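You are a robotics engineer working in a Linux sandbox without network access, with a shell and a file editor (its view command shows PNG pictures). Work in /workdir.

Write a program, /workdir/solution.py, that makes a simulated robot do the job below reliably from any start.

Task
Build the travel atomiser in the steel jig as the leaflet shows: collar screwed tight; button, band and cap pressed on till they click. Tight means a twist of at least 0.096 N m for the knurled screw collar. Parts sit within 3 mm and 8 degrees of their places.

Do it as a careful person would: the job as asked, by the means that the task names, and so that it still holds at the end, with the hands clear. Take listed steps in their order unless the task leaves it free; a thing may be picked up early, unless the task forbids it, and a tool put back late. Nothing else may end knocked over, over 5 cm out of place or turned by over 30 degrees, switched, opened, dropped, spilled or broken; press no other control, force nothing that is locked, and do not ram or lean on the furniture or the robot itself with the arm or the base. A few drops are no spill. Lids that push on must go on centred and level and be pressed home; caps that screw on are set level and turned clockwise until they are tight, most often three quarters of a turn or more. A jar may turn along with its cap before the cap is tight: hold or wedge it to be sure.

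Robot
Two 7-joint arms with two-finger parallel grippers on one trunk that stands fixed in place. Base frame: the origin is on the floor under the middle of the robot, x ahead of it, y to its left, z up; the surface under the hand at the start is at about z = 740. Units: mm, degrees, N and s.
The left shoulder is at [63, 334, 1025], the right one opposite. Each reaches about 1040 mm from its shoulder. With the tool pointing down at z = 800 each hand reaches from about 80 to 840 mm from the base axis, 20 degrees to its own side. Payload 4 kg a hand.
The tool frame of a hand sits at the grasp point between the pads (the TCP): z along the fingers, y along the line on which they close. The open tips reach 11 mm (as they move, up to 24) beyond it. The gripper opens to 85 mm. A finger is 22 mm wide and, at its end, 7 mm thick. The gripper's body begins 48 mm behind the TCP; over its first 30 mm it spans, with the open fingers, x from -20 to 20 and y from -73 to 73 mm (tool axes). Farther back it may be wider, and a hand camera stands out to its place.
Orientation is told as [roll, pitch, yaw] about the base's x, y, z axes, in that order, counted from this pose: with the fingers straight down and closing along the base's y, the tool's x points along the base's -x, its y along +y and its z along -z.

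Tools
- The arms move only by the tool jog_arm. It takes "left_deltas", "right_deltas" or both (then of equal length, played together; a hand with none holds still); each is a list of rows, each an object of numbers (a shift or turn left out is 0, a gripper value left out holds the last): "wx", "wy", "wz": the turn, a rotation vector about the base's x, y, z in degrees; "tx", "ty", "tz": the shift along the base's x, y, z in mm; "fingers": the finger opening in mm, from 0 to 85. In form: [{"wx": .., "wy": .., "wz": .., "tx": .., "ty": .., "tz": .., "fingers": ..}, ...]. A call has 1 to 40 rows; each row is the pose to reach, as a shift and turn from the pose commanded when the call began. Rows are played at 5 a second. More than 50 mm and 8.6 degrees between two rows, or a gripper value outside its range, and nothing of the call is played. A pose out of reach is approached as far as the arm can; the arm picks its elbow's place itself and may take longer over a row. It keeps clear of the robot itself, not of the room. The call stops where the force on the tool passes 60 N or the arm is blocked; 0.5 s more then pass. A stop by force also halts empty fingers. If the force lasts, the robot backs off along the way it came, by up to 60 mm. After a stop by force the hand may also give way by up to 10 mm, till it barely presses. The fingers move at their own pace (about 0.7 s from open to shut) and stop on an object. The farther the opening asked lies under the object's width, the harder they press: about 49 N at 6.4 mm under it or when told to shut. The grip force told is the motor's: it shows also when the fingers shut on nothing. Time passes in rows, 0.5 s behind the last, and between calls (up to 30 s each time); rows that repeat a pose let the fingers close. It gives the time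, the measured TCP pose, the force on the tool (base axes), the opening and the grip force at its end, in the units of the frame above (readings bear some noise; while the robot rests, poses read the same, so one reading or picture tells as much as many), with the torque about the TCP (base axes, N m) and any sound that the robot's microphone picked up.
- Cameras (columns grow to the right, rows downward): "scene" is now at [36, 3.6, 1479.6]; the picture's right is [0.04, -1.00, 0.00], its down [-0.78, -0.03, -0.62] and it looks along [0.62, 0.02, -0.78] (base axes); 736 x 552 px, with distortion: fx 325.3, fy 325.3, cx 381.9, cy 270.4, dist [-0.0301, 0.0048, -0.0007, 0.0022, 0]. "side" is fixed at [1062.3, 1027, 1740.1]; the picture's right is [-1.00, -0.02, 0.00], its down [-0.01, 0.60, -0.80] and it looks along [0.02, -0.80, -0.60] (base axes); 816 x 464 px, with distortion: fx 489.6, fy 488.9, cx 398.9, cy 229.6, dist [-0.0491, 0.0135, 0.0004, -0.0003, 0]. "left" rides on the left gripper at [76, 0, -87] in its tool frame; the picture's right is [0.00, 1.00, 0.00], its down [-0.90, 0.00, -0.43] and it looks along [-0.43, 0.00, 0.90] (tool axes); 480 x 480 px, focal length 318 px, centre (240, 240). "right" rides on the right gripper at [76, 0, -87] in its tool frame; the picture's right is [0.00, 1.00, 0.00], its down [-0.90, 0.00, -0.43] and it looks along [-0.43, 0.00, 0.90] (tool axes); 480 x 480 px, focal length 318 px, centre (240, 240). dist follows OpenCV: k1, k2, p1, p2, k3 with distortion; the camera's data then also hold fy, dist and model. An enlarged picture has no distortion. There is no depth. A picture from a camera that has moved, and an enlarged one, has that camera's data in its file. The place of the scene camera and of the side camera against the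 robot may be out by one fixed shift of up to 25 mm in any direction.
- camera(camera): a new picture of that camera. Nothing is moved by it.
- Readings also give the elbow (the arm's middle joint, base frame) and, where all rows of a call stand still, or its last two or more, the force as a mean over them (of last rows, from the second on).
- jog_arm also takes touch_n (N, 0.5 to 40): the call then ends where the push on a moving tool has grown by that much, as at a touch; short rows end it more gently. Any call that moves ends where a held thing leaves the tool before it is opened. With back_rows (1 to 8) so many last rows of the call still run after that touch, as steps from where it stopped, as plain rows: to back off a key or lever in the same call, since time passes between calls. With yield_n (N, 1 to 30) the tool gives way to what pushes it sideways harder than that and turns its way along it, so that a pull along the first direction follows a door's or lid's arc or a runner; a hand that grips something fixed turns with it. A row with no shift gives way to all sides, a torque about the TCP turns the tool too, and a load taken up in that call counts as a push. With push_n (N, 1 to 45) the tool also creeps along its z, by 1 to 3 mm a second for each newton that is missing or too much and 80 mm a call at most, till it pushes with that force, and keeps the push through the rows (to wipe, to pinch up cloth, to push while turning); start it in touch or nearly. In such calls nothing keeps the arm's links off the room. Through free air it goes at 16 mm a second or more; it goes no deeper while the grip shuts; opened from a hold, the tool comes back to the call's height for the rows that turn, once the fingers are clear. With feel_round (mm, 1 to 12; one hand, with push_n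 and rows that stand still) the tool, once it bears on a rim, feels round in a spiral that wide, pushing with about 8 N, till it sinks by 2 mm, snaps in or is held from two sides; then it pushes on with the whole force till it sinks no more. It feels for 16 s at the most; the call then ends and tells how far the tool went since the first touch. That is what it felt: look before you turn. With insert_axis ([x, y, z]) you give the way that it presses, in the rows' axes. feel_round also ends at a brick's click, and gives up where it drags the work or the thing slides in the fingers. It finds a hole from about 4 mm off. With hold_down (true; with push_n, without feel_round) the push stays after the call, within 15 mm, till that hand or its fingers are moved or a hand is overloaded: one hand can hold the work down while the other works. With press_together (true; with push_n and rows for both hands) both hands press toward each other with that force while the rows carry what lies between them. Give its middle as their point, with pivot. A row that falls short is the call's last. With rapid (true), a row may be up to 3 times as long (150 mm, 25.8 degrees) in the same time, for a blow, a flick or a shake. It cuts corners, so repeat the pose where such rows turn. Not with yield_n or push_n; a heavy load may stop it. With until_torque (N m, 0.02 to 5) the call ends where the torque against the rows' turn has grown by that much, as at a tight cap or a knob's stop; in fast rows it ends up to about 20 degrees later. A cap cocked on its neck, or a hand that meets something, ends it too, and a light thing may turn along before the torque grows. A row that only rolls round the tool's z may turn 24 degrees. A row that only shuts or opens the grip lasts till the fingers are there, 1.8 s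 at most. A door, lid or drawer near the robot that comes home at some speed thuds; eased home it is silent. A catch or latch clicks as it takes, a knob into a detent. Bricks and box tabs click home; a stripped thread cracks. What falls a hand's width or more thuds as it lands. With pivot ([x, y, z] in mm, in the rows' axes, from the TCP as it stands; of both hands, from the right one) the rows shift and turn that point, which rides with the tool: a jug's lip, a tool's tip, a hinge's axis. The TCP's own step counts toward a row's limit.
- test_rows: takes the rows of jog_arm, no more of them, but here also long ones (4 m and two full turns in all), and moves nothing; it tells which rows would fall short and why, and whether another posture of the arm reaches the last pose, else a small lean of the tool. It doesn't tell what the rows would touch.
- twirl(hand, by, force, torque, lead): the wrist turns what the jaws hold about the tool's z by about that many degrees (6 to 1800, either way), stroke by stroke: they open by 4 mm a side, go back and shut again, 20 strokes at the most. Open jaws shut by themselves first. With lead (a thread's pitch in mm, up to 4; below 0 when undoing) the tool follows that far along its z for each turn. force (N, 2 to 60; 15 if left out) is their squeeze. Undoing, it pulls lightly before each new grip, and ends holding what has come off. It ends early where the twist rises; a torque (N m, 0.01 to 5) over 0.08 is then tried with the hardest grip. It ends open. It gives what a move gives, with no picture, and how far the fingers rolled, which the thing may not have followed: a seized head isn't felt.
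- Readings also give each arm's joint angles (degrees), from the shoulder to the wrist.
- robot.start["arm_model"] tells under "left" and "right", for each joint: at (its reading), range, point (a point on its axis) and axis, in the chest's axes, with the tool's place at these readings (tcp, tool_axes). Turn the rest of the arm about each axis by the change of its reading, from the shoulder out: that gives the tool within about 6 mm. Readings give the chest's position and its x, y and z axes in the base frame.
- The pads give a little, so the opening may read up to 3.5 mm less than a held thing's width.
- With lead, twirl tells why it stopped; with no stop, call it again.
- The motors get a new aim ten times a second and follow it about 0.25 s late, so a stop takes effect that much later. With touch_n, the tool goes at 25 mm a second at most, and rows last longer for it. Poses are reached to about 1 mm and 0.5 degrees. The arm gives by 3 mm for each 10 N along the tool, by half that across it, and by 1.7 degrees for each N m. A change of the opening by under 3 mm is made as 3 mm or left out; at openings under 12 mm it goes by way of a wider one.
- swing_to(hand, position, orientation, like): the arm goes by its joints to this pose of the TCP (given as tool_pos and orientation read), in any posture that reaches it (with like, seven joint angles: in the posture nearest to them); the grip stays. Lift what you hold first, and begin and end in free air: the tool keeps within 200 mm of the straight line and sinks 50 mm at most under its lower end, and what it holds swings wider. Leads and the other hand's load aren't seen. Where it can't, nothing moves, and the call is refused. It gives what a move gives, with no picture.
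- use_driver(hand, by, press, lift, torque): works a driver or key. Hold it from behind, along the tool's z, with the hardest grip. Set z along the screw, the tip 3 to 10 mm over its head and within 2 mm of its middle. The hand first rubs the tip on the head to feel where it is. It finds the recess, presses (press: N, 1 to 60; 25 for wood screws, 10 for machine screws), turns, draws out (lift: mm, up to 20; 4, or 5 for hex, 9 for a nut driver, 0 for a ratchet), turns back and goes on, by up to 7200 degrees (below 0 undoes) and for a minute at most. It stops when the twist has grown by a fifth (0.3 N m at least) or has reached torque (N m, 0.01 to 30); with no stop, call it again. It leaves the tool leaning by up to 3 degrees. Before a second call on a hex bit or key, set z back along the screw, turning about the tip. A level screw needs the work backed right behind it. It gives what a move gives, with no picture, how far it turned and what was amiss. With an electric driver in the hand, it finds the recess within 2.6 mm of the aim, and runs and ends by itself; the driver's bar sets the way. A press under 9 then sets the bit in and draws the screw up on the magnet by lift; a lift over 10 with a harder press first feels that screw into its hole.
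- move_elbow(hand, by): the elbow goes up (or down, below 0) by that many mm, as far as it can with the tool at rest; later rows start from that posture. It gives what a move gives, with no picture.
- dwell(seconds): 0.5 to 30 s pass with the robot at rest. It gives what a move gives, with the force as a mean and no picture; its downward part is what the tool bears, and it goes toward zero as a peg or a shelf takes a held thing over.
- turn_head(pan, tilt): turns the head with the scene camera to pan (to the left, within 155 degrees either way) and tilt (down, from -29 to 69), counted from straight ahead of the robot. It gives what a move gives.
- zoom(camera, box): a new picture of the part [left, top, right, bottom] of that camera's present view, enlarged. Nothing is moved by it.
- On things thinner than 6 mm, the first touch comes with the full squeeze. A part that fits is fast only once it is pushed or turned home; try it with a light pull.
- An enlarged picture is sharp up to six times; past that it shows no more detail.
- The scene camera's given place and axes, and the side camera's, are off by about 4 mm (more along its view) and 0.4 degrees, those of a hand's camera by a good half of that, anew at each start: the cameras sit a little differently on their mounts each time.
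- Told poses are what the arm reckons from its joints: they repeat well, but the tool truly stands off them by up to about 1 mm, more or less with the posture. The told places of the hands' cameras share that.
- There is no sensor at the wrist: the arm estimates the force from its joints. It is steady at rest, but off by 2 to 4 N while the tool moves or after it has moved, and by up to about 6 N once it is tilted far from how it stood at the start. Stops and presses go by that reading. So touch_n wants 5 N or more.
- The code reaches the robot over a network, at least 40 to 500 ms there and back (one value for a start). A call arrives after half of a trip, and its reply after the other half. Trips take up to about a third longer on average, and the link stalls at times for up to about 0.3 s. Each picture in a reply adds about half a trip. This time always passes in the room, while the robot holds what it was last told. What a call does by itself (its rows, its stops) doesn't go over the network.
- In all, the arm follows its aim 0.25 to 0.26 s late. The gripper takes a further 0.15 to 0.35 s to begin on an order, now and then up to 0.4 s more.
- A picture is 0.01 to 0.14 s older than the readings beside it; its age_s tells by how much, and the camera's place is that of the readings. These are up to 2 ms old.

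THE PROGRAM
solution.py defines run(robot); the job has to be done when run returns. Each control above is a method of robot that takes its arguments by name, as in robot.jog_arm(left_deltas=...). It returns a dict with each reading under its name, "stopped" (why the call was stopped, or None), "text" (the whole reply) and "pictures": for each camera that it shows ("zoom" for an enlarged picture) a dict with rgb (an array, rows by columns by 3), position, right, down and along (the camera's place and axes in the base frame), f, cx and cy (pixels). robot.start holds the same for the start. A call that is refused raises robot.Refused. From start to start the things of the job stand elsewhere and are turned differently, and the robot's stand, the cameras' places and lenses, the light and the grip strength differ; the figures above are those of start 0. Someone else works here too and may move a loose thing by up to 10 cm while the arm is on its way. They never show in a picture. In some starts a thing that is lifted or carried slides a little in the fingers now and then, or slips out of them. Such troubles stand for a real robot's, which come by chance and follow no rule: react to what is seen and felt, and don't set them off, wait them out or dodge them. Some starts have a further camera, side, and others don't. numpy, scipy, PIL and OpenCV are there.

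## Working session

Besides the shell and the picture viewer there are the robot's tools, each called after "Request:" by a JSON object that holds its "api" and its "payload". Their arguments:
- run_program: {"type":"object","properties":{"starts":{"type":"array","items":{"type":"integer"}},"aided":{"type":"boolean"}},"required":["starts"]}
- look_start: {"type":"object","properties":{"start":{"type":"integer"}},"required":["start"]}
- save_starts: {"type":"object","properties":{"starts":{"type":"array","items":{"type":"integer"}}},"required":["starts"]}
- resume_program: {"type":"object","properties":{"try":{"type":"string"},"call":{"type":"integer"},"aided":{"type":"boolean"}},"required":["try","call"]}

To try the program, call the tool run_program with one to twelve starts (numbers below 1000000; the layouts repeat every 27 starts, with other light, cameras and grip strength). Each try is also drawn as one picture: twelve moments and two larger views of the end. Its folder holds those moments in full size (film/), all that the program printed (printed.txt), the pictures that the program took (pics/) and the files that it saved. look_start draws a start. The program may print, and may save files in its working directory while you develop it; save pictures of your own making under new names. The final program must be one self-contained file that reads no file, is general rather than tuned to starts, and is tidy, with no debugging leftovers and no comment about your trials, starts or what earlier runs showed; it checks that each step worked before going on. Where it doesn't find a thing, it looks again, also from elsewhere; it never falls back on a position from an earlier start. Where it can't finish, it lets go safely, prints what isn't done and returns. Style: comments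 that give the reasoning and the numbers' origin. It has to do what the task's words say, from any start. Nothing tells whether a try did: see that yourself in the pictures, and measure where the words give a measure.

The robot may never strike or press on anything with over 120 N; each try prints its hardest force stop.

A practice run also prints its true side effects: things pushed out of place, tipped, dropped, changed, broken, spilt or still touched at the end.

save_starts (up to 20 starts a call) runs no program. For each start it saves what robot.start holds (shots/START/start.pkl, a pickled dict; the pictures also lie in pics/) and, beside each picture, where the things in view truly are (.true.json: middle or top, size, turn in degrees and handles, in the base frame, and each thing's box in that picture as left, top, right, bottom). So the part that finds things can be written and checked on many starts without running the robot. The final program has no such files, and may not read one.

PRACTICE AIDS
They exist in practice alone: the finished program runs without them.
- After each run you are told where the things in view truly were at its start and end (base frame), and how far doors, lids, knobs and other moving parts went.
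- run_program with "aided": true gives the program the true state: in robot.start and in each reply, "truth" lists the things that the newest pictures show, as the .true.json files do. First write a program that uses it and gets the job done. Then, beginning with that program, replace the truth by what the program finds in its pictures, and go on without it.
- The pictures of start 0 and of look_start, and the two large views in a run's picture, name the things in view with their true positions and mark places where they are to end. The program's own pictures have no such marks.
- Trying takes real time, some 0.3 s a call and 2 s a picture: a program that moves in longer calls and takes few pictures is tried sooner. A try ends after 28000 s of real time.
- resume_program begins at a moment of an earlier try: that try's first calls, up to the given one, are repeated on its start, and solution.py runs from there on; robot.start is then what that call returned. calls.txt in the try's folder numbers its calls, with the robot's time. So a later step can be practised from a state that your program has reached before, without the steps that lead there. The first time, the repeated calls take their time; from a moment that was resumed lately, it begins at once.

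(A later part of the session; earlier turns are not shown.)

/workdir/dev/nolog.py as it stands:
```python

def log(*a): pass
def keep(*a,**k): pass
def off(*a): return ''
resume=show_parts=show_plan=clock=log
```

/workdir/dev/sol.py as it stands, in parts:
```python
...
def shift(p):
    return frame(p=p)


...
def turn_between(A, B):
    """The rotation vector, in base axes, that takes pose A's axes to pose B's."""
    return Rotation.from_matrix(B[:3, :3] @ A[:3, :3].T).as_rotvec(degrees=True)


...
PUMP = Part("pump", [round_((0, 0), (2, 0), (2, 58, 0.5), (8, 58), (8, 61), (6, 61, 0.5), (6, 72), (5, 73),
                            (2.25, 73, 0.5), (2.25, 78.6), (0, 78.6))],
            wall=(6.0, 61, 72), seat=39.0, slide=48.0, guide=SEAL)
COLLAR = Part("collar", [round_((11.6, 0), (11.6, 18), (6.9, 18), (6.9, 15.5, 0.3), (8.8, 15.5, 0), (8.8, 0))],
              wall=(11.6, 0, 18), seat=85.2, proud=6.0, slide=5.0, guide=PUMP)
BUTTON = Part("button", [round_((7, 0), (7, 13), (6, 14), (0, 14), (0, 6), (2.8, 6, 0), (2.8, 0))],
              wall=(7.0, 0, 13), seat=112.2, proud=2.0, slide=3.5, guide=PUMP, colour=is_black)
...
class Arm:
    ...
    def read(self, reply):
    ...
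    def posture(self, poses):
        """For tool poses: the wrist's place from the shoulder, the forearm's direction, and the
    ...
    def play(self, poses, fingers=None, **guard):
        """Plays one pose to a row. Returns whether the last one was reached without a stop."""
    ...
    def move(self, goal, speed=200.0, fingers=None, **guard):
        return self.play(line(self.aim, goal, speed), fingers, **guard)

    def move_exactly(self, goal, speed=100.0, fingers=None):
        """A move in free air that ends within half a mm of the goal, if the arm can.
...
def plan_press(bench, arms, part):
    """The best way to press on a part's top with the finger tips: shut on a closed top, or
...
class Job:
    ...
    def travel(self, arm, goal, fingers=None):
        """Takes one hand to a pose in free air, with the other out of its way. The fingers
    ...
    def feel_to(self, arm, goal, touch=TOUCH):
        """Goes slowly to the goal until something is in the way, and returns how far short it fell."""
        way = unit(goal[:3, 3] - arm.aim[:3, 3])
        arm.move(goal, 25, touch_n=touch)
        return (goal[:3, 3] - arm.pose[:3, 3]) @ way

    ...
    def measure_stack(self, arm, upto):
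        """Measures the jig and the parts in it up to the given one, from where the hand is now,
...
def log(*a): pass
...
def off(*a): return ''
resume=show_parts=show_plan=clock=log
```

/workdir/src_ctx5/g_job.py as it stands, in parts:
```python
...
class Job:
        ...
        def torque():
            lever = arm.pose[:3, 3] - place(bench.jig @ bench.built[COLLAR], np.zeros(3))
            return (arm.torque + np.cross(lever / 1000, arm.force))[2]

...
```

```bash
cd /workdir; sed -n 420,531p src/g_job.py; cat src/b_things.py
```

```text
        for stroke in range(15):        # the thread has three turns, or 11 strokes
            sinking = min(THREAD_PITCH * STROKE / 360, height - COLLAR.seat)
            turned_well = arm.play([tool(0, height - 1), *arc(0, STROKE, height - 1, sinking)], shut) and arm.width > shut + 0.3
            log("      stroke %d w %.1f" % (stroke, arm.width), arm.torque[2], off(COLLAR))  #D
            height -= sinking
            arm.set_fingers(plan.width + 2 * PLAY)
            if not turned_well:
                break
            arm.play(arc(STROKE, STROKE / 2, height))
            if height < COLLAR.seat + 0.1 and (tight := arm.resists(TIGHT)):
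                # The twist has taken the parts to the end of their play; turn them back to its middle.
                arm.move_exactly(tool(STROKE / 2, height))
                arm.set_fingers(shut)
                arm.move(tool(STROKE / 2 - 5, height), 20)
                break
            arm.play(line(arm.aim, tool(STROKE / 2, height), 100) + arc(STROKE / 2, 0, height), plan.width + 2 * PLAY)
        bench.built[COLLAR][2, 3] = height
        self.let_go(arm, plan.width, lift)
        return tight

    # ----- The whole -----

    def advance(self, part, tally):
        """Looks at a part and does the next thing that it needs. Returns whether it needs nothing more."""
        bench = self.bench
        if bench.pose_of(part) is None:
            bench.mistaken = [wrong for wrong in bench.mistaken if wrong[0] is not part]    # perhaps too hastily
            raise Trouble(f"the {part.name} was not found")
        at = bench.pose_of(part)[:3, 3]
        if part in bench.built:
            arm = min(self.arms, key=lambda arm: norm(arm.pose[:3, 3] - at))
        else:
            arm = plan_into_jig(bench, self.arms, part).arm or self.nearest_arm(at)
        self.examine(arm, part)
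        high = bench.built[part][2, 3] - part.seat if part in bench.built else np.inf
        fast = tally["fast"] or (part.proud and self.clicks > tally["clicks"] and part is not COLLAR)
        if abs(high) < 2 and (fast or not part.proud):
            bench.built[part] = frame(turn(heading(bench.built[part]) * Z), (*bench.built[part][:2, 3], part.seat))
            return True
        if part in bench.built and (high < 0 - 2 or (high > part.proud + 2 and tally["pushed"])):
            bench.loose[part] = bench.jig @ bench.built.pop(part)   # it has to come out again
        if part in bench.loose:
            tally["clicks"], tally["fast"], tally["pushed"] = self.clicks, False, False
            tally["detours"] += 1
            self.bring(part, tally["detours"] - 1)
        elif high > part.proud + 2:
            tally["pushed"] = True
            self.press_home(part, GENTLE_PUSH)
        elif part is COLLAR:
            tally["fast"] = self.screw_tight()
        else:
            self.press_home(part, MOST_PUSH)
        return False

    def fit_part(self, part):
        """Brings one part home, whatever happens to it on the way."""
        tally, mishaps, upset = Counter(clicks=self.clicks), 0, False
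        for _ in range(3 * PATIENCE):
            log("==", part.name, mishaps, clock(self))  #D
            try:
                if upset:
                    self.put_back()
                    if part not in self.bench.built:
                        self.survey()
                upset = False
                if self.advance(part, tally):
                    return
            except (Trouble, self.robot.Refused) as trouble:
                print(f"At the {part.name}: {trouble}.")
                mishaps, upset = mishaps + 1, True
                if mishaps == PATIENCE:
                    break
        raise Trouble(f"the {part.name} could not be fitted")

    def put_back(self):
        """Whatever a hand still holds goes back to where it came from."""
        for arm in self.arms:
            if arm.part:
                self.bench.forget(arm.part)
                self.set_down(arm, arm.width + 3, arm.origin)

    def clear_away(self):
        """Lets go of everything and takes the hands out of the way, as far as that can be done."""
        for step in (self.put_back, *(partial(self.park, arm) for arm in self.arms)):
            try:
                step()
            except (Trouble, self.robot.Refused) as trouble:
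                print(f"While clearing away: {trouble}.")

    def work(self):
        if not resume(self):  #D
            self.get_bearings()  #D
        # self.get_bearings()  #F
        for part in PARTS[len(self.done):]:
            self.fit_part(part)
            self.done.append(part)


# Shifts (mm) and turns (degrees) to try where a part catches. The lead-ins are 1.2 mm wide or more.
NUDGES = [(0, 0, 0), (1.2, 0, 0), (-1.2, 0, 0), (0, 1.2, 2.5), (0, -1.2, -2.5),
          (1.6, 1.6, 0), (-1.6, -1.6, 0), (-1.6, 1.6, -2.5), (1.6, -1.6, 2.5)]


def run(robot):
    job = Job(robot)
    try:
        job.work()
    except (Trouble, robot.Refused) as trouble:
        print(f"Stopped: {trouble}.")
    job.clear_away()
    missing = [part.name for part in PARTS if part not in job.done]
    print(f"Not done: {', '.join(missing)}." if missing else "The atomiser is built.")


# ---------------------------------------------------------------------------------------------
# The things of the job. Their sizes were measured in enlarged hand-camera pictures.
# ---------------------------------------------------------------------------------------------

def square(*profile, glass=False):
    return Piece(True, profile, glass)


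def round_(*profile, glass=False):
    return Piece(False, profile, glass)


def is_red(rgb):
    """The seal has about three times as much red as green; wood, brass and copper have 1.8 at most."""
    return rgb[..., 0] > 2 * rgb[..., 1:].max(-1) + 5


def is_black(rgb):
    """The button has 0.1 to 0.35 of the brightness of a picture's light things."""
    return rgb.max(-1) < 0.4 * np.percentile(rgb.max(-1), 90)


class Part:
    """One part: its shape, where the pads may take it, and how it goes into the atomiser.

    wall:    half width, lower end and upper end of the wall that the pads take
    seat:    height of its foot over the jig's foot once it is home
    proud:   how much higher it comes to rest before it is pressed or screwed home
    slide:   how far it slides down to that rest, from the last rim on which it can catch
    guide:   the part that it must be centred on (the jig if there is none)
    squeeze: how far under its width the jaws are told to close; 6.4 mm is the full 49 N
    colour:  for a part that is too small for its shape to be proof enough
    """

    def __init__(self, name, pieces, wall, seat, slide, guide=None, proud=0.0, squeeze=6.0, colour=None,
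                 either_way_up=False):
        self.name, self.wall, self.width, self.squeeze = name, wall[1:], 2 * wall[0], squeeze
        self.seat, self.slide, self.guide, self.proud, self.either_way_up = seat, slide, guide, proud, either_way_up
        size = max(np.ptp(piece.profile[:, 1]) + 2 * piece.profile[:, 0].max() for piece in pieces)
        self.solid = Solid(pieces, step=np.clip(size / 30, 1.0, 2.5))
        self.sketch = Solid(pieces, step=np.clip(size / 14, 2.5, 5.0), least_gap=2.2)   # for searching
        self.solid.colour = self.sketch.colour = colour
        self.upside_down = turned(np.eye(4), 180 * Y, self.solid.middle)
        self.spins = spin(np.arange(0, 360, 90 if self.solid.square else 15))
        self.twins = np.vstack([self.spins, self.spins @ self.upside_down]) if either_way_up else self.spins


CASE = Part("case", [square((0, 0), (17.2, 0), (17.2, 20), (14.75, 20, 0.5), (14.75, 61.7), (13.4, 61.7),
                            (12.2, 60.4), (12.2, 4, 0), (0, 4))],
            wall=(14.75, 20, 61.7), seat=8.0, slide=15.0)
VIAL = Part("vial", [square((0, 0), (11.6, 0), (11.6, 69.6), (0, 69.6), glass=True),
                     round_((8, 69.6, 0.5), (8, 79.6), (5.8, 79.6, 0.5), (5.8, 69.6, 0), glass=True),
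                     square((0, 4), (9, 4), (9, 58), (0, 58))],     # the scent in it
            wall=(11.6, 0, 69.6), seat=12.0, slide=57.0, guide=CASE, squeeze=4.0)
SEAL = Part("neck seal", [round_((8, 5), (8, 10), (4.25, 10), (2.7, 8.5), (2.7, 0, 0.5), (5.3, 0), (5.3, 5, 0.5))],
            wall=(8.0, 5, 10), seat=87.0, slide=5.0, guide=VIAL, colour=is_red,
            squeeze=11.0)       # it is soft, and this gives it only 23 N
PUMP = Part("pump", [round_((0, 0), (2, 0), (2, 58, 0.5), (8, 58), (8, 61), (6, 61, 0.5), (6, 72), (5, 73),
                            (2.25, 73, 0.5), (2.25, 78.6), (0, 78.6))],
            wall=(6.0, 61, 72), seat=39.0, slide=48.0, guide=SEAL)
COLLAR = Part("collar", [round_((11.6, 0), (11.6, 18), (6.9, 18), (6.9, 15.5, 0.3), (8.8, 15.5, 0), (8.8, 0))],
              wall=(11.6, 0, 18), seat=85.2, proud=6.0, slide=5.0, guide=PUMP)
BUTTON = Part("button", [round_((7, 0), (7, 13), (6, 14), (0, 14), (0, 6), (2.8, 6, 0), (2.8, 0))],
              wall=(7.0, 0, 13), seat=112.2, proud=2.0, slide=3.5, guide=PUMP, colour=is_black)
SLEEVE = Part("sleeve", [square((18.15, 0), (18.15, 32.5), (16.5, 32.5), (15.3, 31.3), (15.3, 1.2), (16.5, 0))],
              wall=(18.15, 0, 32.5), seat=28.0, slide=41.0, guide=CASE, squeeze=4.0, either_way_up=True)
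BAND = Part("band", [square((18.5, 0), (18.5, 9.2), (16.5, 9.2), (15.3, 8), (15.3, 1.2), (16.5, 0))],
            wall=(18.5, 0, 9.2), seat=60.7, proud=1.8, slide=7.0, guide=CASE, either_way_up=True)
CAP = Part("cap", [square((17.1, 0), (17.1, 58.4), (16.8, 58.5, 0), (16.8, 62.6), (0, 62.6), (0, 59.6),
                          (12.4, 59.6, 0), (12.4, 1.6), (14, 0))],
           wall=(17.1, 0, 62.6), seat=70.3, proud=1.7, slide=9.5, guide=VIAL)
PUMP_TUBE, THREAD_PITCH = 58.0, 2.0
PARTS = [CASE, VIAL, SEAL, PUMP, COLLAR, BUTTON, SLEEVE, BAND, CAP]     # in the leaflet's order

JIG_PIECES = [square((0, 0), (45, 0, 0.3), (45, 23.2), (19.9, 23.2), (17.9, 21.1), (17.9, 8, 0.3), (0, 8))]
JIG = Solid(JIG_PIECES, step=3.0)
JIG_SKETCH = Solid(JIG_PIECES, step=6.0, least_gap=3.0)

# The board's frame lies in the middle of its top, with y along it and x from the leaflet toward
# the jig. The jig and the wooden posts that hold the seal and the pump are fixed to it.
BOARD_HALF, BOARD_THICK = np.array([110.0, 220.0]), 12.0
JIG_ON_BOARD = shift((30, 0, 0))
CORNERS = np.array([(1, 1, 0), (-1, 1, 0), (-1, -1, 0), (1, -1, 0)])
BOARD = Wires(outline(CORNERS * [*BOARD_HALF, 0] - 2.2 * Z)     # its edges are rounded, and show that much lower
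              + outline(place(JIG_ON_BOARD, CORNERS * 44.8 + 23.1 * Z)), step=5.0)
POSTS = {SEAL: (Solid([round_((12.2, 0), (12.2, 12), (6, 12, 0), (6, 0, 0))], step=2.0), shift((60, -100, 0)), 7.0),
         PUMP: (Solid([round_((10, 0), (10, 62), (3, 62, 0), (3, 0, 0))], step=2.5), shift((-45, 170, 0)), 4.0)}
# Each: the post, its place on the board, and how high over the board its part's foot hangs.

# The leaflet is an A3 sheet on a stand, leaning back. Its frame lies on the table under the
# middle of its lower edge, with x out of its face and y along that edge.
LEAFLET_HALF, LEAFLET_HIGH, LEAFLET_DEEP, LEAFLET_FOOT = 210.0, 266.0, 196.0, 6.5 * Z
LEAFLET_OUT, _, LEAFLET_UP = turn(-30 * Y).T
LEAFLET = Wires(outline([LEAFLET_FOOT + LEAFLET_HALF * side * Y + up * LEAFLET_UP
                         for side, up in ((1, 0), (-1, 0), (-1, 297), (1, 297))]), step=8.0)
```

```bash
cd /workdir; cat src/f_plan.py; cat dev/build.py; cat dev/log.py; cat dev/lg.sh
```

```text
# ---------------------------------------------------------------------------------------------
# Planning: grasps, viewpoints and the ways between them. Costs have no unit; 1 is a nuisance.
# ---------------------------------------------------------------------------------------------

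PLAY = 3.0      # between each open pad and the part; the last look places a part to about 1 mm
STROKE = 105    # degrees; a tool that leans to reach the collar cannot go much farther round it
HANDLING = 2.5  # the cost of setting a part down on the way and taking it up again
HOPELESS = 15.0     # that of a pose from which no way on is known
PITCHES = np.array([0, 4, 8, 12, 16, 22, 30, 40, 50, 60, 70, 80, 90, 120, 135])

# A grasp is the tool's pose in the part's frame; the start and the goal are the part's poses.
Plan = namedtuple("Plan", "cost arm width grasp start goal", defaults=[None] * 5)


def under_pads(part, grasps):
    """Points of the part's wall, and which of them the pads cover. A round wall touches on a line."""
    across = np.arange(1 - part.width / 2, part.width / 2, 2) if part.solid.square else [0]
    wall = grid(across, [0], np.arange(part.wall[0] + 0.25, part.wall[1], 0.5))
    x, _, z = np.moveaxis(place(inv(grasps), wall), -1, 0)
    return wall, (abs(x) < PAD_HALF - 0.5) & (z < tip(part.width) - 0.3) & (z > tip(part.width) - PAD_LONG + 3)


def pitch_of(grasps):
    return np.degrees(np.arctan2(grasps[..., 0, 2], -grasps[..., 2, 2])).round()


@cache
def side_grasps(part):
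    """The grasps of a part by its wall, the cheapest first: the jaws' width, the grasps, their costs.

    The jaws close across the part's axis. The fingers come from its top or pitch away from
    there, so that a part that lies can be stood up; beyond 90 degrees they can only turn it over.
    """
    low, high = part.wall
    heights = np.union1d(np.linspace(low + 1, high - 1, int(np.clip((high - low) / 2, 4, 12))), [max(high - 4.5, low + 1)])
    aside, pitch, height, depth = grid([0, -3.5, 3.5, -7, 7, -9, 9], np.union1d(PITCHES, -PITCHES), heights,
                                       [0.8, 3, 6, 10, 15, 21]).T
    axes = DOWN @ turn(np.outer(pitch, Y))
    offsets = np.stack([aside, 0 * aside, depth - tip(part.width)], 1)
    poses = frame(axes, np.outer(height, Z) + (axes @ offsets[..., None])[..., 0])
    cell = min((high - low) / 20 + 0.5, 2)
    _, distinct = np.unique(np.c_[pitch, np.round(poses[:, :3, 3] / cell)], axis=0, return_index=True)
    poses, pitch, aside = poses[distinct], pitch[distinct], aside[distinct]

    # How much of the wall the pads cover, 16 mm of its length being plenty.
    wall, covered = under_pads(part, poses)
    cover = np.minimum(covered.sum(1) / (2 * min(high - low, 16) * (10 if part.solid.square else 1)), 1)
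    lever = norm(covered @ wall / np.maximum(covered.sum(1), 1)[:, None] - part.solid.middle, axis=1)

    # The pads must stay 1.5 mm from a step in the wall, and the rest of the hand off the part.
    balls = hand_balls(part.width)
    gap = np.min([part.solid.distance(place(poses, balls[:, :3]) + dz * Z) for dz in (-1.5, 1.5)], 0) - balls[:, 3]

    # Seen from straight over its top, a part shows little of how it is tilted in the fingers.
    end_on = angle(place(poses, HAND_CAMERA[None, :3, 3])[:, 0] - part.solid.middle, Z) < 15
    cost = (pitch / 50) ** 2 + 4 * (1 - cover) ** 2 + (lever / 60) ** 2 + (aside / 7) ** 2 + 0.4 * end_on
    order = [i for i in np.argsort(cost) if gap[i].min() > -0.3 and cover[i] > 0.33]
    return part.width, poses[order], cost[order]


def best_of_each_pitch(grasps, costs, count):
    """The indices of the cheapest possible grasps at each pitch."""
    order = np.argsort(costs)[:np.isfinite(costs).sum()]
    return [i for pitch in np.union1d(PITCHES, -PITCHES) for i in order[pitch_of(grasps[order]) == pitch][:count]]


def end_grasps(part):
    """Grasps of a part by its two ends, which can only serve to lay it down elsewhere."""
    length = part.solid.top
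    roll, flip, depth = grid(np.arange(0, 90, 15) if part.solid.square else [0], [-90, 90], [0.7, 1.3]).T
    axes = turn(np.outer(roll, Z)) @ turn(np.outer(flip, X))
    poses = frame(axes, part.solid.middle - (tip(length) - depth * part.solid.half)[:, None] * axes[:, :, 2])
    return length, poses, np.full(len(poses), 4.0)


def lift_for(part):
    """A lift that takes the fingers clear over the part, or the part out of its post."""
    return float(np.clip(part.solid.top + 20, 30, 65))


def jaws(width, squeeze):
    """The hand's balls at both ends of its stroke: shut on a part, and round it with play."""
    return np.vstack([hand_balls(width - squeeze / 2)[:PAD_BALLS], hand_balls(width + 2 * PLAY)])


def loaded_hand(arm):
    """The balls of the hand as it is now, with what it holds."""
    if not arm.part:
        return hand_balls(arm.width)
    hull = place(arm.part_pose, arm.part.sketch.hull)
    return np.vstack([hand_balls(arm.width), np.c_[hull, np.zeros(len(hull))]])


def gaps(bench, arm, tools, balls, things):
    """The least gap round the hand and forearm at each tool pose.

    Balls far behind the finger tips must keep up to 10 mm more, as they swing wider.
    """
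    forearm = arm.posture(tools)[1]
    wrist = tools[:, :3, 3] - WRIST * tools[:, :3, 2]
    points = np.concatenate([place(tools, balls[:, :3]), wrist[:, None] - forearm[:, None] * np.c_[[70, 140, 210]]], 1)
    radii = np.r_[balls[:, 3] + np.clip(-balls[:, 2] / 15, 0, 10), [60, 60, 60]]
    return bench.clearance(points, things, radii).min(1)


def way_out(tools):
    """The direction, nearest to straight up, in which the open pads slide off what they hold."""
    closing = tools[..., :3, 1]
    return unit(Z - closing * closing[..., 2:])


def reach_costs(bench, arm, tools, balls, lift, things):
    """The cost of bringing the hand to each tool pose from `lift` mm above, and back."""
    out = way_out(tools)
    cost = np.maximum(arm.strain(tools), arm.strain(shift(lift * out) @ tools))
    cost[(tools[..., 2, 2] > 0.1) | (out[..., 2] < 0.7)] = np.inf
    for height, wanted in ((0, 7), (lift, 15), (0.15 * lift, 7), (0.35 * lift, 7), (0.65 * lift, 7)):
        open_ = np.isfinite(cost)
        if open_.any():
            gap = gaps(bench, arm, shift(height * out[open_]) @ tools[open_], balls, things)
            cost[open_] += np.where(gap > 0.6, 0.5 * np.maximum(1 - gap / wanted, 0) ** 2, np.inf)
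    return cost


def headroom(bench, part):
    """How far over its resting place in the jig a part clears what is built, by 8 mm."""
    return bench.stack_top + 8 - part.seat - part.proud


def lift_in_jig(bench, part):
    return max(headroom(bench, part) + 10, lift_for(part))


def free_spots(bench, part):
    """Up to four places on the board, well apart, with room round them and in easy reach."""
    room = place(bench.board, grid(np.arange(-75, 76, 15), np.arange(-180, 181, 20), [0]))
    gap = np.min([norm((room - place(at, solid.middle))[:, :2], axis=1) - solid.radius
                  for solid, at in bench.things(but=part)], 0) - part.solid.radius
    worth = np.minimum(gap, 45) - 0.1 * abs(room[:, 0] - 640) - 0.03 * abs(room[:, 1])
    spots = []
    for i in np.argsort(-worth):
        if gap[i] > 5 and len(spots) < 4 and all(norm(room[i] - spot) > 70 for spot in spots):
            spots.append(room[i])
    return np.reshape(spots, (-1, 1, 3))


def prospects(bench, arms, part, lying, standing):
    """For each lying pose of a part, the cost of going on from there: into the jig, or onto its foot."""
    width, grasps, costs = side_grasps(part)
    balls, things = jaws(width, part.squeeze), bench.things(but=part)
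    depth = -np.sign(-pitch_of(grasps))[:, None] * place(grasps, balls[:, :3])[..., 0] + balls[:, 3]
    off_ground = (depth.max(1) < part.solid.half - 1) & (abs(pitch_of(grasps)) <= 90)
    grasps, costs = grasps[off_ground], costs[off_ground]
    seats = bench.jig @ shift((part.seat + part.proud) * Z) @ spin([0, 90, 180, 270])
    best = np.full(len(lying), HOPELESS)
    for arm in arms:
        onward = reach_costs(bench, arm, seats @ grasps[:, None], balls, lift_in_jig(bench, part), things).min(1)
        if len(standing):
            stood = reach_costs(bench, arm, standing @ grasps[:, None], balls, lift_for(part), things).min(1)
            onward = np.minimum(onward, stood + HANDLING + 1)
        for i in best_of_each_pitch(grasps, costs + onward, 3):
            tools = lying[:, None] @ spin([0, 180]) @ grasps[i]
            best = np.minimum(best, costs[i] + onward[i] + reach_costs(bench, arm, tools, balls, lift_for(part), things).min(1))
    return best


def set_down_poses(bench, arms, part):
    """Poses on the board for the part, standing or lying, and the cost of going on from each."""
    spots, level = shift(free_spots(bench, part)), attitudes(part, True)
    standing = spots @ spin(np.arange(0, 360 * (part is not PUMP), 30))
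    lying = (spots @ level[level[:, 2, 2] == 0][::3]).reshape(-1, 4, 4)
    costs = np.repeat(prospects(bench, arms, part, lying, standing[:2, ::3].reshape(-1, 4, 4)), 4)
    lying = (lying[:, None] @ spin([0, 90, 180, 270])).reshape(-1, 4, 4)
    standing = standing.reshape(-1, 4, 4)
    return np.vstack([standing, lying]), HANDLING + np.r_[np.ones(len(standing)), costs]


def best_move(bench, arms, part, kind, goals, extra, lift):
    """The cheapest way to bring a part to one of the goals, by a grasp of the given kind."""
    width, grasps, costs = kind
    starts, things, balls = bench.loose[part] @ part.twins, bench.things(but=part), jaws(width, part.squeeze)
    best = Plan(np.inf)
    for batch, arm in product(np.array_split(np.arange(len(costs)), len(costs) // 50 + 1), arms):
        if costs[batch[0]] + extra.min() < best.cost:
            taking = costs[batch, None] + reach_costs(bench, arm, starts @ grasps[batch, None], balls, lift_for(part), things)
            for i in np.argsort(taking.min(1))[:max(1200 // len(goals), 3)]:
                if taking[i].min() + extra.min() < best.cost:
                    total = taking[i].min() + extra + reach_costs(bench, arm, goals @ grasps[batch[i]], balls, lift, things)
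                    if total.min() < best.cost:
                        best = Plan(total.min(), arm, width, grasps[batch[i]], starts[taking[i].argmin()], goals[total.argmin()])
    return best


def plan_into_jig(bench, arms, part):
    goals = bench.jig @ shift((part.seat + part.proud) * Z) @ part.spins
    return best_move(bench, arms, part, side_grasps(part), goals, np.zeros(1), lift_in_jig(bench, part))


def plan_aside(bench, arms, part):
    """The best way to move a part to a free place. If the fingers would meet the board before
    the part does, as when a small one is turned over, it is let fall the last few mm."""
    goals, extra = set_down_poses(bench, arms, part)
    kinds = [side_grasps(part)]
    if part.solid.top + 2 * PLAY < WIDE_OPEN and part is not PUMP:
        kinds.append(end_grasps(part))
    for fall in (0, 5, 10) if len(goals) else ():
        best = min((best_move(bench, arms, part, kind, shift(fall * Z) @ goals, extra, lift_for(part)) for kind in kinds),
                   key=lambda plan: plan.cost)
        if np.isfinite(best.cost):
            return best
    return Plan(np.inf)


def plan_press(bench, arms, part):
    """The best way to press on a part's top with the finger tips: shut on a closed top, or
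    else on both sides of its ring. The tool leans where the arm would not reach otherwise."""
    opening = {CASE: 24.0, SLEEVE: 31.5, BAND: 31.5}.get(part, 0.0)     # the last two clear the case by 1 mm a side
    leans = PITCHES[PITCHES <= 30]
    leans = np.union1d(leans, -leans)
    axes = DOWN @ turn(np.outer(leans, Y))
    # A tip is flat for 7 mm on either side; a leaning one bears on the lower end of that flat.
    bearing = np.outer(7 * np.sign(-axes[:, 2, 0].round(6)), X) + tip(opening) * Z
    grasps = frame(axes, part.solid.top * Z - (axes @ bearing[..., None])[..., 0])
    at, plans = bench.jig @ shift(bench.built[part][2, 3] * Z), []
    spins = spin(np.arange(0, 360, 90 if opening else 15))
    for arm in arms:
        tools = at @ spins[:, None] @ grasps
        cost = reach_costs(bench, arm, shift(3 * Z) @ tools, hand_balls(opening), headroom(bench, part) + 25,
                           bench.things(but=part)) + (leans / 20) ** 2
        best = np.unravel_index(cost.argmin(), cost.shape)
        plans.append(Plan(cost[best], arm, opening, inv(at) @ tools[best]))
    return min(plans, key=lambda plan: plan.cost)


def plan_stroke(bench, arms):
    """The best grasp of the collar from which the hand can turn it clockwise by a whole stroke."""
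    width, grasps, costs = side_grasps(COLLAR)
    over_foot = place(grasps, hand_balls(width)[:PAD_BALLS, :3])[..., 2].min(1) > 1
    few = best_of_each_pitch(grasps, np.where(over_foot, costs, np.inf), 4)
    grasps, costs, plans = grasps[few], costs[few], []
    at = bench.jig @ shift(COLLAR.seat * Z)
    for arm in arms:
        each = np.max([reach_costs(bench, arm, shift(up * Z) @ at @ COLLAR.spins @ grasps[:, None], jaws(width, 0),
                                   lift_for(COLLAR), bench.things(but=COLLAR)) for up in (0, COLLAR.proud)], 0)
        cost = np.max([np.roll(each, k, 1) for k in range(STROKE // 15 + 1)], 0) + costs[:, None]
        grasp, start = np.unravel_index(cost.argmin(), cost.shape)
        plans.append(Plan(cost[grasp, start], arm, width, grasps[grasp], COLLAR.spins[start]))
    return min(plans, key=lambda plan: plan.cost)


def sight(tool, opening, points, things):
    """The share of the points that the hand's camera would see from this tool pose."""
    camera = tool @ HAND_CAMERA
    rays = place(inv(camera), points)
    seen = (abs(rays[:, :2]) < 0.9 * HAND_SIZE / 2 / HAND_F * rays[:, 2:]).all(1)
    balls = hand_balls(opening)
    balls = balls[balls[:, 2] > -70]
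    passing = norm(np.cross(unit(rays)[:, None], place(inv(HAND_CAMERA), balls[:, :3])), axis=-1)
    seen &= (passing > balls[:, 3] + 3).all(1)
    for solid, at in things:
        seen &= ~solid.hides(place(inv(at), points), place(inv(at), camera[:3, 3]))
    return seen.mean()


def viewpoint(bench, arm, points, toward, distance, but=None):
    """A tool pose, if there is one, from which the camera sees the points well, and nearly from `toward`."""
    target = points.mean(0)
    sides = Wires.SIDES[(Wires.SIDES[:, 2] > 0.5) & (angle(Wires.SIDES, toward) < 40)]
    sides, azimuths = np.repeat(sides, 12, 0), np.tile(np.arange(0, 360, 30), len(sides))
    tools = looking(target + distance * sides, target, azimuths)
    turning = abs(arm.posture(tools)[3] - arm.posture(arm.aim)[3]) + angle(tools[:, :3, 2], arm.aim[:3, 2])
    cost = arm.strain(tools) + (angle(sides, toward) / 12) ** 2 + turning / 200 + (angle(tools[:, :3, 2], -Z) / 45) ** 2
    cost[gaps(bench, arm, tools, hand_balls(WIDE_OPEN), bench.things()) < 20] = np.inf
    best = np.argsort(cost)[:min(np.isfinite(cost).sum(), 40)]
    if len(best):
        return tools[min(best, key=lambda i: cost[i] - 10 * sight(tools[i], WIDE_OPEN, points, bench.things(but)))]


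def lookout(bench, arm, tool):
    """A tool pose near the given one from which the camera sees past the held part to its guide."""
    guide, at = bench.guide_of(arm.part)
    rim = place(at, guide.hull[guide.hull[:, 2] > guide.top - 12])
    aside = np.vstack([np.zeros(3)] + [far * spin(np.arange(0, 360, 30))[:, :3, 0] for far in (25, 40, 55)])
    tools = shift(aside) @ tool
    cost = 0.1 * arm.strain(tools) + norm(aside, axis=1) / 200
    cost[gaps(bench, arm, tools, loaded_hand(arm), bench.things(but=arm.part)) < 5] = np.inf
    cost -= [sight(T, arm.width, rim, [(arm.part.solid, T @ arm.part_pose)]) for T in tools]
    return tools[cost.argmin()]


def routes(bench, arm, goal):
    """Clear ways to a tool pose, the best first: straight, or up, across at some height and down."""
    balls, things = loaded_hand(arm), bench.things(but=arm.part)
    ends = np.array([arm.aim, goal])
    tightest = min(gaps(bench, arm, ends, balls, things).min() - 2, 15)
    limit = max(REACH - 8, *norm(arm.posture(ends)[0], axis=1))

    found = []
    for height in bench.board[2, 3] + np.array([0, 130, 170, 210, 250, 300, 350, 410]):
        up, over = (shift(max(height - T[2, 3], 0) * Z) @ T for T in ends)
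        # The arm lags by a row and would cut the corners, were they not repeated.
        rising = line(arm.aim, up, 150) + [up] if up[2, 3] > arm.aim[2, 3] else []
        sinking = [over] + line(over, goal, 150) if over[2, 3] > goal[2, 3] else []
        across = arm.across(up, over)
        path = arm.within_reach(rising + across + sinking, limit)
        fine = np.array([T for a, b in zip([arm.aim] + path, path) for T in line(a, b, 60)])
        gap = gaps(bench, arm, fine, balls, things)
        steps = norm(np.diff([T[:3, 3] for T in [arm.aim] + path], axis=0), axis=1)
        if gap.min() > tightest and steps.max() < 49 and np.isfinite(arm.strain(fine[3:])).all():
            found.append((len(path) + (np.maximum(30 - gap, 0) / 10).sum(), path))
    return [path for _, path in sorted(found, key=lambda route: route[0])]
import sys,glob,re
src=''.join(open(f).read() for f in sorted(glob.glob('/workdir/src/*.py')))
final='--final' in sys.argv
open('/workdir/dev/sol.py','w').write(src+open('/workdir/dev/nolog.py').read())
if final: src=''.join(re.sub(r'# (.*)  #F$',r'\1',l) for l in src.splitlines(True) if not l.rstrip().endswith('#D'))
else:
    src+=open('/workdir/dev/log.py').read()
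    for f in sys.argv[1:]: src+='\n\n'+(open(f).read() if f.endswith('.py') else 'RESUME = (RESUME or []) + [%r]\n'%('/workdir/'+f))
open('/workdir/solution.py','w').write(src)


import os, time, traceback, pickle
np.set_printoptions(precision=1, suppress=True, linewidth=200)
_KEY = {'case': CASE, 'vial': VIAL, 'seal': SEAL, 'pump': PUMP, 'collar': COLLAR, 'button': BUTTON, 'sleeve': SLEEVE, 'band': BAND, 'cap': CAP}
_LOG = open('log.txt', 'w'); _S = {'n': 0, 'truth': {}, 'calls': 0, 't': 0, 't0': time.time(), 'views': []}
_print = print
def log(*a): _print(*a, file=_LOG, flush=True)
def print(*a): _print(*a); log('!!', *a)
RESUME = None; LIMIT = 2900
def resume(job):
    if not RESUME: return False
    st = min((pickle.load(open(f, 'rb')) for f in RESUME), key=lambda st: sum(norm(a.pose - d['pose']) for a, d in zip(job.arms, st['arms']))); N = {p.name: p for p in PARTS}
    job.bench = b = Bench(st['board'], st['leaflet']); job.surveys = st['surveys']; _S['calls'] = st['calls']
    b.loose = {N[n]: T for n, T in st['loose'].items()}; b.built = {N[n]: T for n, T in st['built'].items()}; job.done = [N[n] for n in st['done']]
    for a, d in zip(job.arms, st['arms']): a.__dict__.update(d); a.part = N.get(a.part)
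    return True
def clock(job):
    if job:
        b = job.bench
        pickle.dump(dict(board=b.board, leaflet=b.leaflet, surveys=job.surveys, calls=_S['calls'], loose={p.name: T for p, T in b.loose.items()}, built={p.name: T for p, T in b.built.items()}, done=[p.name for p in job.done],
                         arms=[{**{k: v for k, v in a.__dict__.items() if k != 'robot'}, 'part': a.part and a.part.name} for a in job.arms]), open('state_%d.pkl' % _S['calls'], 'wb'))
    return 'call %d t %.0f real %.0f cpu %.0f' % (_S['calls'], _S['t'], time.time() - _S['t0'], time.process_time())
def off(part, pose=None):
    t = _S['truth'].get(part.name.split()[-1])
    if not t: return ''
    if pose is None: return 'TRUE %s %s tilt %s yaw %s' % (t['centre'][:2], t['foot_top_z'], t['tilt'], t['yaw'])
    return 'ERR %s tilt %s' % (place(pose, part.solid.middle) - t['centre'], t['tilt'])
def _overlay(v, items):
    im = v.rgb[:, :, ::-1].copy()
    for k, (shape, T) in enumerate(items):
        vis = shape.in_sight(place(inv(T), v.eye))
        for u in v.pixel(place(T, shape.points[vis])):
            if abs(u).max() < 5000: cv2.circle(im, tuple(np.round(u * 8).astype(int).tolist()), 6, [(255, 255, 0), (255, 0, 255), (0, 0, 255), (255, 0, 0)][k % 4], -1, cv2.LINE_AA, 3)
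    return im
def keep(name, views, items):
    for v in views:
        _S['n'] += 1; tag = 'k%03d_%s' % (_S['n'], name.replace(' ', '_'))
        cv2.imwrite(tag + '.jpg', _overlay(v, items))
        _S['views'].append(dict(tag=tag, call=getattr(v, 'call', None), told=v.told, f=v.f, centre=v.centre, side=v.arm.side, mount=v.arm.mount, width=v.width, with_hand=v.with_hand,
                                png=cv2.imencode('.png', v.rgb)[1], poses=[T for _, T in items]))
def show_parts(bench, views):
    log('parts', ' | '.join('%s %s t%.0f %s' % (p.name, place(T, p.solid.middle).round(), angle(T[:3, 2], Z), off(p, T)) for p, T in bench.loose.items()), 'MISSING', [p.name for p in PARTS if p not in bench.loose and p not in bench.built])
    keep('survey', views, bench.things())
def show_plan(part, plan, tag):
    log('   plan', tag, part.name, '%.1f' % plan.cost, *([] if plan.arm is None else [plan.arm.side, 'w %.0f pitch %.0f' % (plan.width, angle(plan.grasp[:3, 2], -Z)), plan.grasp[:3, 3]]))
class Spy:
    def __init__(s, r):
        s.r = r; s.start = dict(r.start); RESUME and s.start.setdefault('arm_model', pickle.load(open('/workdir/shots/0/start.pkl', 'rb'))['arm_model']); s.Refused = r.Refused; s.note(r.start)
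    def note(s, rep, name=''):
        for t in rep.get('truth', []) or []: _S['truth'][t['name'].split()[-1]] = t
        _S['t'] = rep.get('t', _S['t'])
        known = ('t:', 'left_', 'right_', 'chest', 'head')
        extra = [l[:170] for l in rep['text'].split('\n') if not l.startswith(known) and 'joints allow' not in l and 'stops so far' not in l]
        if extra and (name in ('jog_arm', 'swing_to') or 'fall short' in rep['text']): log('      > %d' % _S['calls'], name, extra)
        return rep
    def __getattr__(s, n):
        f = getattr(s.r, n)
        def call(*a, **k):
            _S['calls'] += 1
            if time.time() - _S['t0'] > LIMIT: raise TimeoutError('dev limit')
            return s.note(f(*a, **k), n)
        return call
_look = look
def look(arm, *a, **k):
    v = _look(arm, *a, **k); v.call = _S['calls']
    return v
_run = run
def run(robot):
    _S['t0'] = time.time()
    try: _run(Spy(robot))
    except Exception: log(traceback.format_exc()); _print('CRASH', traceback.format_exc()[-400:])
    log('end', clock(None)); pickle.dump(_S['views'], open('views.pkl', 'wb'))
#!/bin/bash
# lg.sh run start [from-regex] [lines]
f=$(ls -d /workdir/runs/$1_start$2)/log.txt
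grep -v "camera off" $f | sed -E "s/\"(left|right) joints allow[^\"]*\"(, )?//; s/np.float64\(([^)]*)\)/\1/g; s/\(.{4,5} hand\): the force on the tool changed.*/touch/" | grep -v "jog_arm \[\]" | grep -v "swing_to \[\]" | sed -n "/${3:-.}/,\$p" | head -${4:-400} | cut -c1-${5:-150} | tr -s ' '
```

```bash
cd /workdir; dev/lg.sh 028 12 "plan press button" 70 190; ls runs/028_start12 | head -30; tail -30 runs/028_start12/calls.txt | cut -c1-200
```

```text
 plan press button 0.6 right w 0 pitch 12 [ 1.7 0.5 39.2]
 jig 0.94 455 [-1.3 -0.1 0.1] 0.2
 case 0.96 260 [-0.4 0.5 0. ] 0.1
 vial 0.91 98 [-0.6 0.3 0. ] 0.4
 neck seal 0.00 0 [-0.2 0.4 0. ] 4.0
 pump 0.52 18 [ 0.3 0.8 -0. ] 3.3
 collar 0.99 92 [-0.2 0.4 -0. ] -7.4
 button 0.42 13 [-0. 0.7 1.5] 1.8
 press [0.2 0.5 2. ] z 9.5 [0.1 0.4] [-0.1 -0.4 -3. ]
 press [-0.2 1.2 5. ] z 9.3 [0.3 0.1] [-0.3 -0.5 -5.8]
 press [-0.8 0.4 7.6] z 8.6 [-0. 0.] [-0.3 -0.4 -8.1]
 press [-2.3 -0.5 11.4] z 7.7 [0.2 0.6] [ -0.5 -1. -10.2]
 press [-1.6 -0.3 13.7] z 7.5 [0.1 0.2] [ -0.8 -1.3 -13. ]
 press [-2.2 -0.2 16.4] z 7.3 [0.4 0.2] [ -1.3 -1.5 -15.8]
 press [-2.2 -0.1 18.1] z 7.2 [0.4 0.4] [ -1.9 -2. -18.7]
 press [-2.6 0.2 21.1] z 7.0 [0.7 0.3] [ -2.7 -2.3 -21.5]
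 press [-2. 0.3 23.9] z 6.8 [0.3 0.4] [ -3.2 -2.7 -24.3]
 > 423 jog_arm ['stopped in row 10 (right hand): the arm was blocked; the commanded pose is now the measured one']
 pushed ['t: 837.1', 'stops so far: 1', 'stopped in row 10 (right hand): the arm was blocked; the commanded pose is now the measured one'] [1.4 0.5 0.8]
 pressed short 3.0 [-1.7 -0.2 5. ] 0 TRUE [738.0, -58.0] [865.0, 879.0] tilt 1 yaw 37.0
 after [-0.7 -0.2 -4. ] [-0.1 0.7 -0.4]
== button 0 call 425 t 839 real 409 cpu 11
 examine 0.93 of [93.] moved [ 2.7 0.8 -0. ] tilt 0.5 ERR [ 0.4 -1.2 1.2] tilt 1 IN [2.6 1.5 2.3] 3.9
 plan press button 0.6 right w 0 pitch 12 [ 1.7 0.5 39.2]
 jig 0.94 474 [ 0.5 -0.1 0.1] -0.1
 case 0.94 277 [0.4 0.8 0. ] 0.1
 vial 0.72 86 [0.2 0.5 0. ] 0.4
 neck seal 0.00 0 [-0. 0.5 0. ] 4.0
 pump 0.12 9 [ 0.1 0.7 -0. ] 3.3
 collar 0.98 88 [ 1.3 1. -0. ] -7.4
 button 0.24 12 [1.4 1. 2.3] 3.9
 press [-0.5 0.3 2.6] z 9.5 [0. 0.4] [-0. -0.4 -2.1]
 press [-0.9 0. 4.8] z 9.3 [0.1 0.2] [-0.2 -0.5 -4.9]
 press [-1.2 0.1 7. ] z 8.6 [-0.5 -0. ] [ 0.2 -0.5 -7.2]
 press [-3.3 0.2 9.5] z 8.2 [0.4 0.4] [-0.4 -0.8 -9.8]
 press [-3.3 0.2 12.1] z 7.7 [0.1 0.5] [ -0.8 -1.3 -12.3]
 press [-3.7 0.5 15.4] z 7.4 [-0.1 0.4] [ -1.1 -1.6 -15. ]
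 press [-4.2 0.4 18.6] z 7.3 [0.1 0.2] [ -1.6 -1.7 -17.9]
 press [-3.8 0.1 20.4] z 7.2 [-0.2 0.2] [ -1.8 -1.9 -20.8]
 press [-4.6 -0.4 23.5] z 7.1 [0.1 0.4] [ -2.3 -2.2 -23.7]
 > 451 jog_arm ['stopped in row 10 (right hand): the arm was blocked; the commanded pose is now the measured one']
 pushed ['t: 875.6', 'stops so far: 2', 'stopped in row 10 (right hand): the arm was blocked; the commanded pose is now the measured one'] [1.4 0.2 0.3]
 pressed short 2.1 [-0.7 0.3 5. ] 0 TRUE [740.0, -58.0] [865.0, 879.0] tilt 1 yaw 35.0
 after [-0.4 -0.5 -4.8] [0.4 0.4 1.2]
== button 0 call 453 t 878 real 474 cpu 12
 examine 0.93 of [93.] moved [ 0.9 1.3 -0.6] tilt 0.4 ERR [ 0.6 -0.4 1. ] tilt 0 IN [2.2 2.4 2.1] 5.6
 plan press button 0.6 right w 0 pitch 12 [ 1.7 0.5 39.2]
 jig 0.95 465 [0.2 0.2 0. ] -0.0
 case 0.92 285 [0.4 0.9 0. ] 0.1
 vial 0.61 94 [0.2 0.6 0. ] 1.4
 neck seal 0.00 0 [0.1 0.5 0. ] 4.0
 pump 0.11 19 [ 0.1 0.6 -0. ] 3.3
 collar 0.98 94 [1.2 1.4 0. ] -7.4
 button 0.18 15 [1.2 1.5 2.1] 5.6
 press [-0.1 0.2 2.9] z 9.3 [0.6 0.8] [-0.6 -0.8 -2.2]
 press [-0.4 0.7 5.3] z 8.9 [-0.2 -0.1] [-0.5 -0.7 -4.8]
 press [-1.1 0.9 7.7] z 8.3 [ 0.8 -0.5] [-1.3 -0.2 -7.2]
 press [-1.6 0.3 9.5] z 7.8 [0.7 0. ] [-2.2 -0.2 -9.7]
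 press [-1.2 -0.2 11.6] z 7.5 [-0.3 0.1] [ -2. -0.3 -12.4]
 press [-1.5 -0.4 14.7] z 7.4 [-0.2 0.3] [ -2. -0.6 -15.3]
 press [-2.5 -0.2 17. ] z 7.2 [0.6 0.4] [ -2.8 -1.1 -18.1]
 press [-2.3 -0.4 19.2] z 7.1 [0.2 0.2] [ -3.2 -1.3 -21. ]
 press [-2.7 -0.5 22.4] z 7.0 [0.3 0.4] [ -3.8 -1.8 -23.9]
 > 479 jog_arm ['stopped in row 10 (right hand): the arm was blocked; the commanded pose is now the measured one']
 pushed ['t: 914.5', 'stops so far: 3', 'stopped in row 10 (right hand): the arm was blocked; the commanded pose is now the measured one'] [ 1.3 -0.1 -0. ]
 pressed short 2.2 [-1.2 0.7 2.9] 0 TRUE [739.0, -57.0] [865.0, 879.0] tilt 1 yaw 36.0
 after [-0.6 -0.4 -3.8] [-1.1 -0.3 -2. ]
== button 0 call 481 t 917 real 536 cpu 13
 examine 0.95 of [95.] moved [2. 0.3 0.3] tilt 0.4 ERR [-0.2 -0.7 1.4] tilt 0 IN [3.2 1.8 2.4] 5.5
 plan press button 0.6 right w 0 pitch 12 [ 1.7 0.5 39.2]
calls.txt
film
film.png
k001_examine_collar.jpg
k002_examine_collar.jpg
k003_stack.jpg
k004_examine_collar.jpg
k005_examine_collar.jpg
k006_examine_button.jpg
k007_examine_button.jpg
k008_hover_button.jpg
k009_stack.jpg
k010_held_button.jpg
k011_held_button.jpg
k012_held_button.jpg
k013_examine_button.jpg
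k014_examine_button.jpg
k015_stack.jpg
k016_examine_button.jpg
k017_examine_button.jpg
k018_stack.jpg
k019_examine_button.jpg
k020_examine_button.jpg
k021_stack.jpg
k022_examine_button.jpg
k023_examine_button.jpg
k024_stack.jpg
k025_examine_button.jpg
k026_examine_button.jpg
k027_stack.jpg
682 1196.1 s jog_arm
683 1197.4 s jog_arm
684 1198.8 s jog_arm
685 1199.0 s zoom
686 1199.5 s test_rows
687 1203.8 s jog_arm
688 1205.2 s jog_arm
689 1205.5 s zoom
690 1206.3 s test_rows
691 1209.1 s jog_arm
692 1210.5 s jog_arm
693 1211.8 s jog_arm
694 1212.0 s zoom
695 1213.7 s jog_arm
696 1215.0 s jog_arm
697 1217.2 s jog_arm
698 1218.3 s jog_arm
699 1219.5 s jog_arm
700 1220.6 s jog_arm
701 1221.8 s jog_arm
702 1223.1 s jog_arm
703 1224.2 s jog_arm
704 1225.4 s jog_arm
705 1226.5 s jog_arm
706 1227.7 s jog_arm
707 1231.0 s jog_arm
708 1232.5 s jog_arm
709 1233.4 s jog_arm
710 1233.7 s test_rows
711 1238.3 s jog_arm
```

```bash
cd /workdir; cat > tmp/exp1.py <<'EOF'
def _say(arm, tag, tool):
    log(tag, [l[:200] for l in arm.text.splitlines() if not l.startswith(("left_", "right_", "chest", "head"))], 'F', arm.force, 'T', arm.torque.round(2), 'pos', (arm.pose - tool)[:3, 3], 'rot', turn_between(tool, arm.pose), 'clicks', arm.clicks, off(BUTTON), off(PUMP), off(COLLAR))
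def _exp(self):
    resume(self)
    part = BUTTON
    bench, plan = self.bench, plan_press(self.bench, self.arms, part)
    arm, lift = plan.arm, shift(30 * Z)
    self.travel(arm, lift @ bench.jig @ bench.built[part] @ plan.grasp, plan.width)
    log('joints', arm.joints, arm.posture(arm.aim))
    for kw in (dict(push_n=30, hold_down=True), dict(push_n=45, hold_down=True), dict(push_n=45, insert_axis=[0, 0, -1], hold_down=True)):
        self.measure_stack(arm, part)
        tool = bench.jig @ bench.built[part] @ plan.grasp
        arm.move_exactly(lift @ tool)
        _say(arm, 'hover', tool)
        short = self.feel_to(arm, shift(-2 * Z) @ tool)
        _say(arm, 'touch', tool)
        try:
            arm.play([arm.aim] * 25, **kw)
            _say(arm, str(kw), tool)
            arm.read(self.robot.dwell(seconds=1))
            _say(arm, 'dwell', tool)
        except self.robot.Refused as e:
            log('refused', e)
        arm.aim = arm.pose
        arm.move(lift @ tool, 60)
        _say(arm, 'up', tool)
        arm.aim = arm.pose
        arm.move_exactly(lift @ tool)
        if arm.clicks: break
Job.work = _exp
Job.clear_away = lambda self: None
EOF
python dev/build.py tmp/exp1.py runs/028_start12/state_395.pkl; ls runs/028_start12/state_*
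```

```text
runs/028_start12/state_284.pkl
runs/028_start12/state_348.pkl
runs/028_start12/state_357.pkl
runs/028_start12/state_395.pkl
runs/028_start12/state_425.pkl
runs/028_start12/state_453.pkl
runs/028_start12/state_481.pkl
runs/028_start12/state_509.pkl
runs/028_start12/state_538.pkl
runs/028_start12/state_568.pkl
runs/028_start12/state_594.pkl
runs/028_start12/state_624.pkl
runs/028_start12/state_652.pkl
runs/028_start12/state_680.pkl
```

Request:
{"api": "resume_program", "payload": {"try": "028_start12", "call": 395, "aided": true}}

```text
start 12: the program ran to its end; ended at 817 s after 13 calls; force stops 0; side effects: none; picture: runs/029_start12/film.png
truly, at the start (base frame, mm): square atomiser case middle [704.0, -180.0, 783.0], turned 11.0 degrees; square refill vial middle [556.0, 138.0, 763.0], turned -174.0 degrees; neck seal middle [765.0, -160.0, 764.0], turned 90.0 degrees; atomiser pump middle [660.0, 110.0, 795.0], turned 90.0 degrees; leather case sleeve middle [634.0, -31.0, 768.0], turned -139.0 degrees; knurled screw collar middle [716.0, -256.0, 761.0], turned 126.0 degrees; spray button middle [659.0, 176.0, 747.0], turned -49.0 degrees; copper trim band middle [625.0, -294.0, 752.0], turned 130.0 degrees; tall atomiser cap middle [610.0, -219.0, 769.0], turned -19.0 degrees; atomiser leaflet middle [437.0, -34.0, 873.0], turned 92.0 degrees; atomiser parts board middle [705.0, -60.0, 777.0], turned 90.0 degrees; steel atomiser jig middle [735.0, -60.0, 764.0], turned 90.0 degrees
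truly, at the end (base frame, mm): square atomiser case middle [736.0, -59.0, 791.0], turned 0.0 degrees; square refill vial middle [736.0, -58.0, 804.0], turned 90.0 degrees; atomiser pump middle [736.0, -58.0, 830.0], turned 76.0 degrees; leather case sleeve middle [634.0, -31.0, 768.0], turned -139.0 degrees; knurled screw collar middle [736.0, -58.0, 846.0], turned 34.0 degrees; spray button middle [736.0, -58.0, 871.0], turned 45.0 degrees; copper trim band middle [625.0, -294.0, 752.0], turned 129.0 degrees; tall atomiser cap middle [610.0, -219.0, 769.0], turned -14.0 degrees; steel atomiser jig middle [736.0, -59.0, 764.0], turned 90.0 degrees; atomiser parts board middle [705.0, -60.0, 777.0], turned 90.0 degrees; atomiser leaflet middle [437.0, -34.0, 873.0], turned 92.0 degrees
Not done: button, sleeve, band, cap.
```

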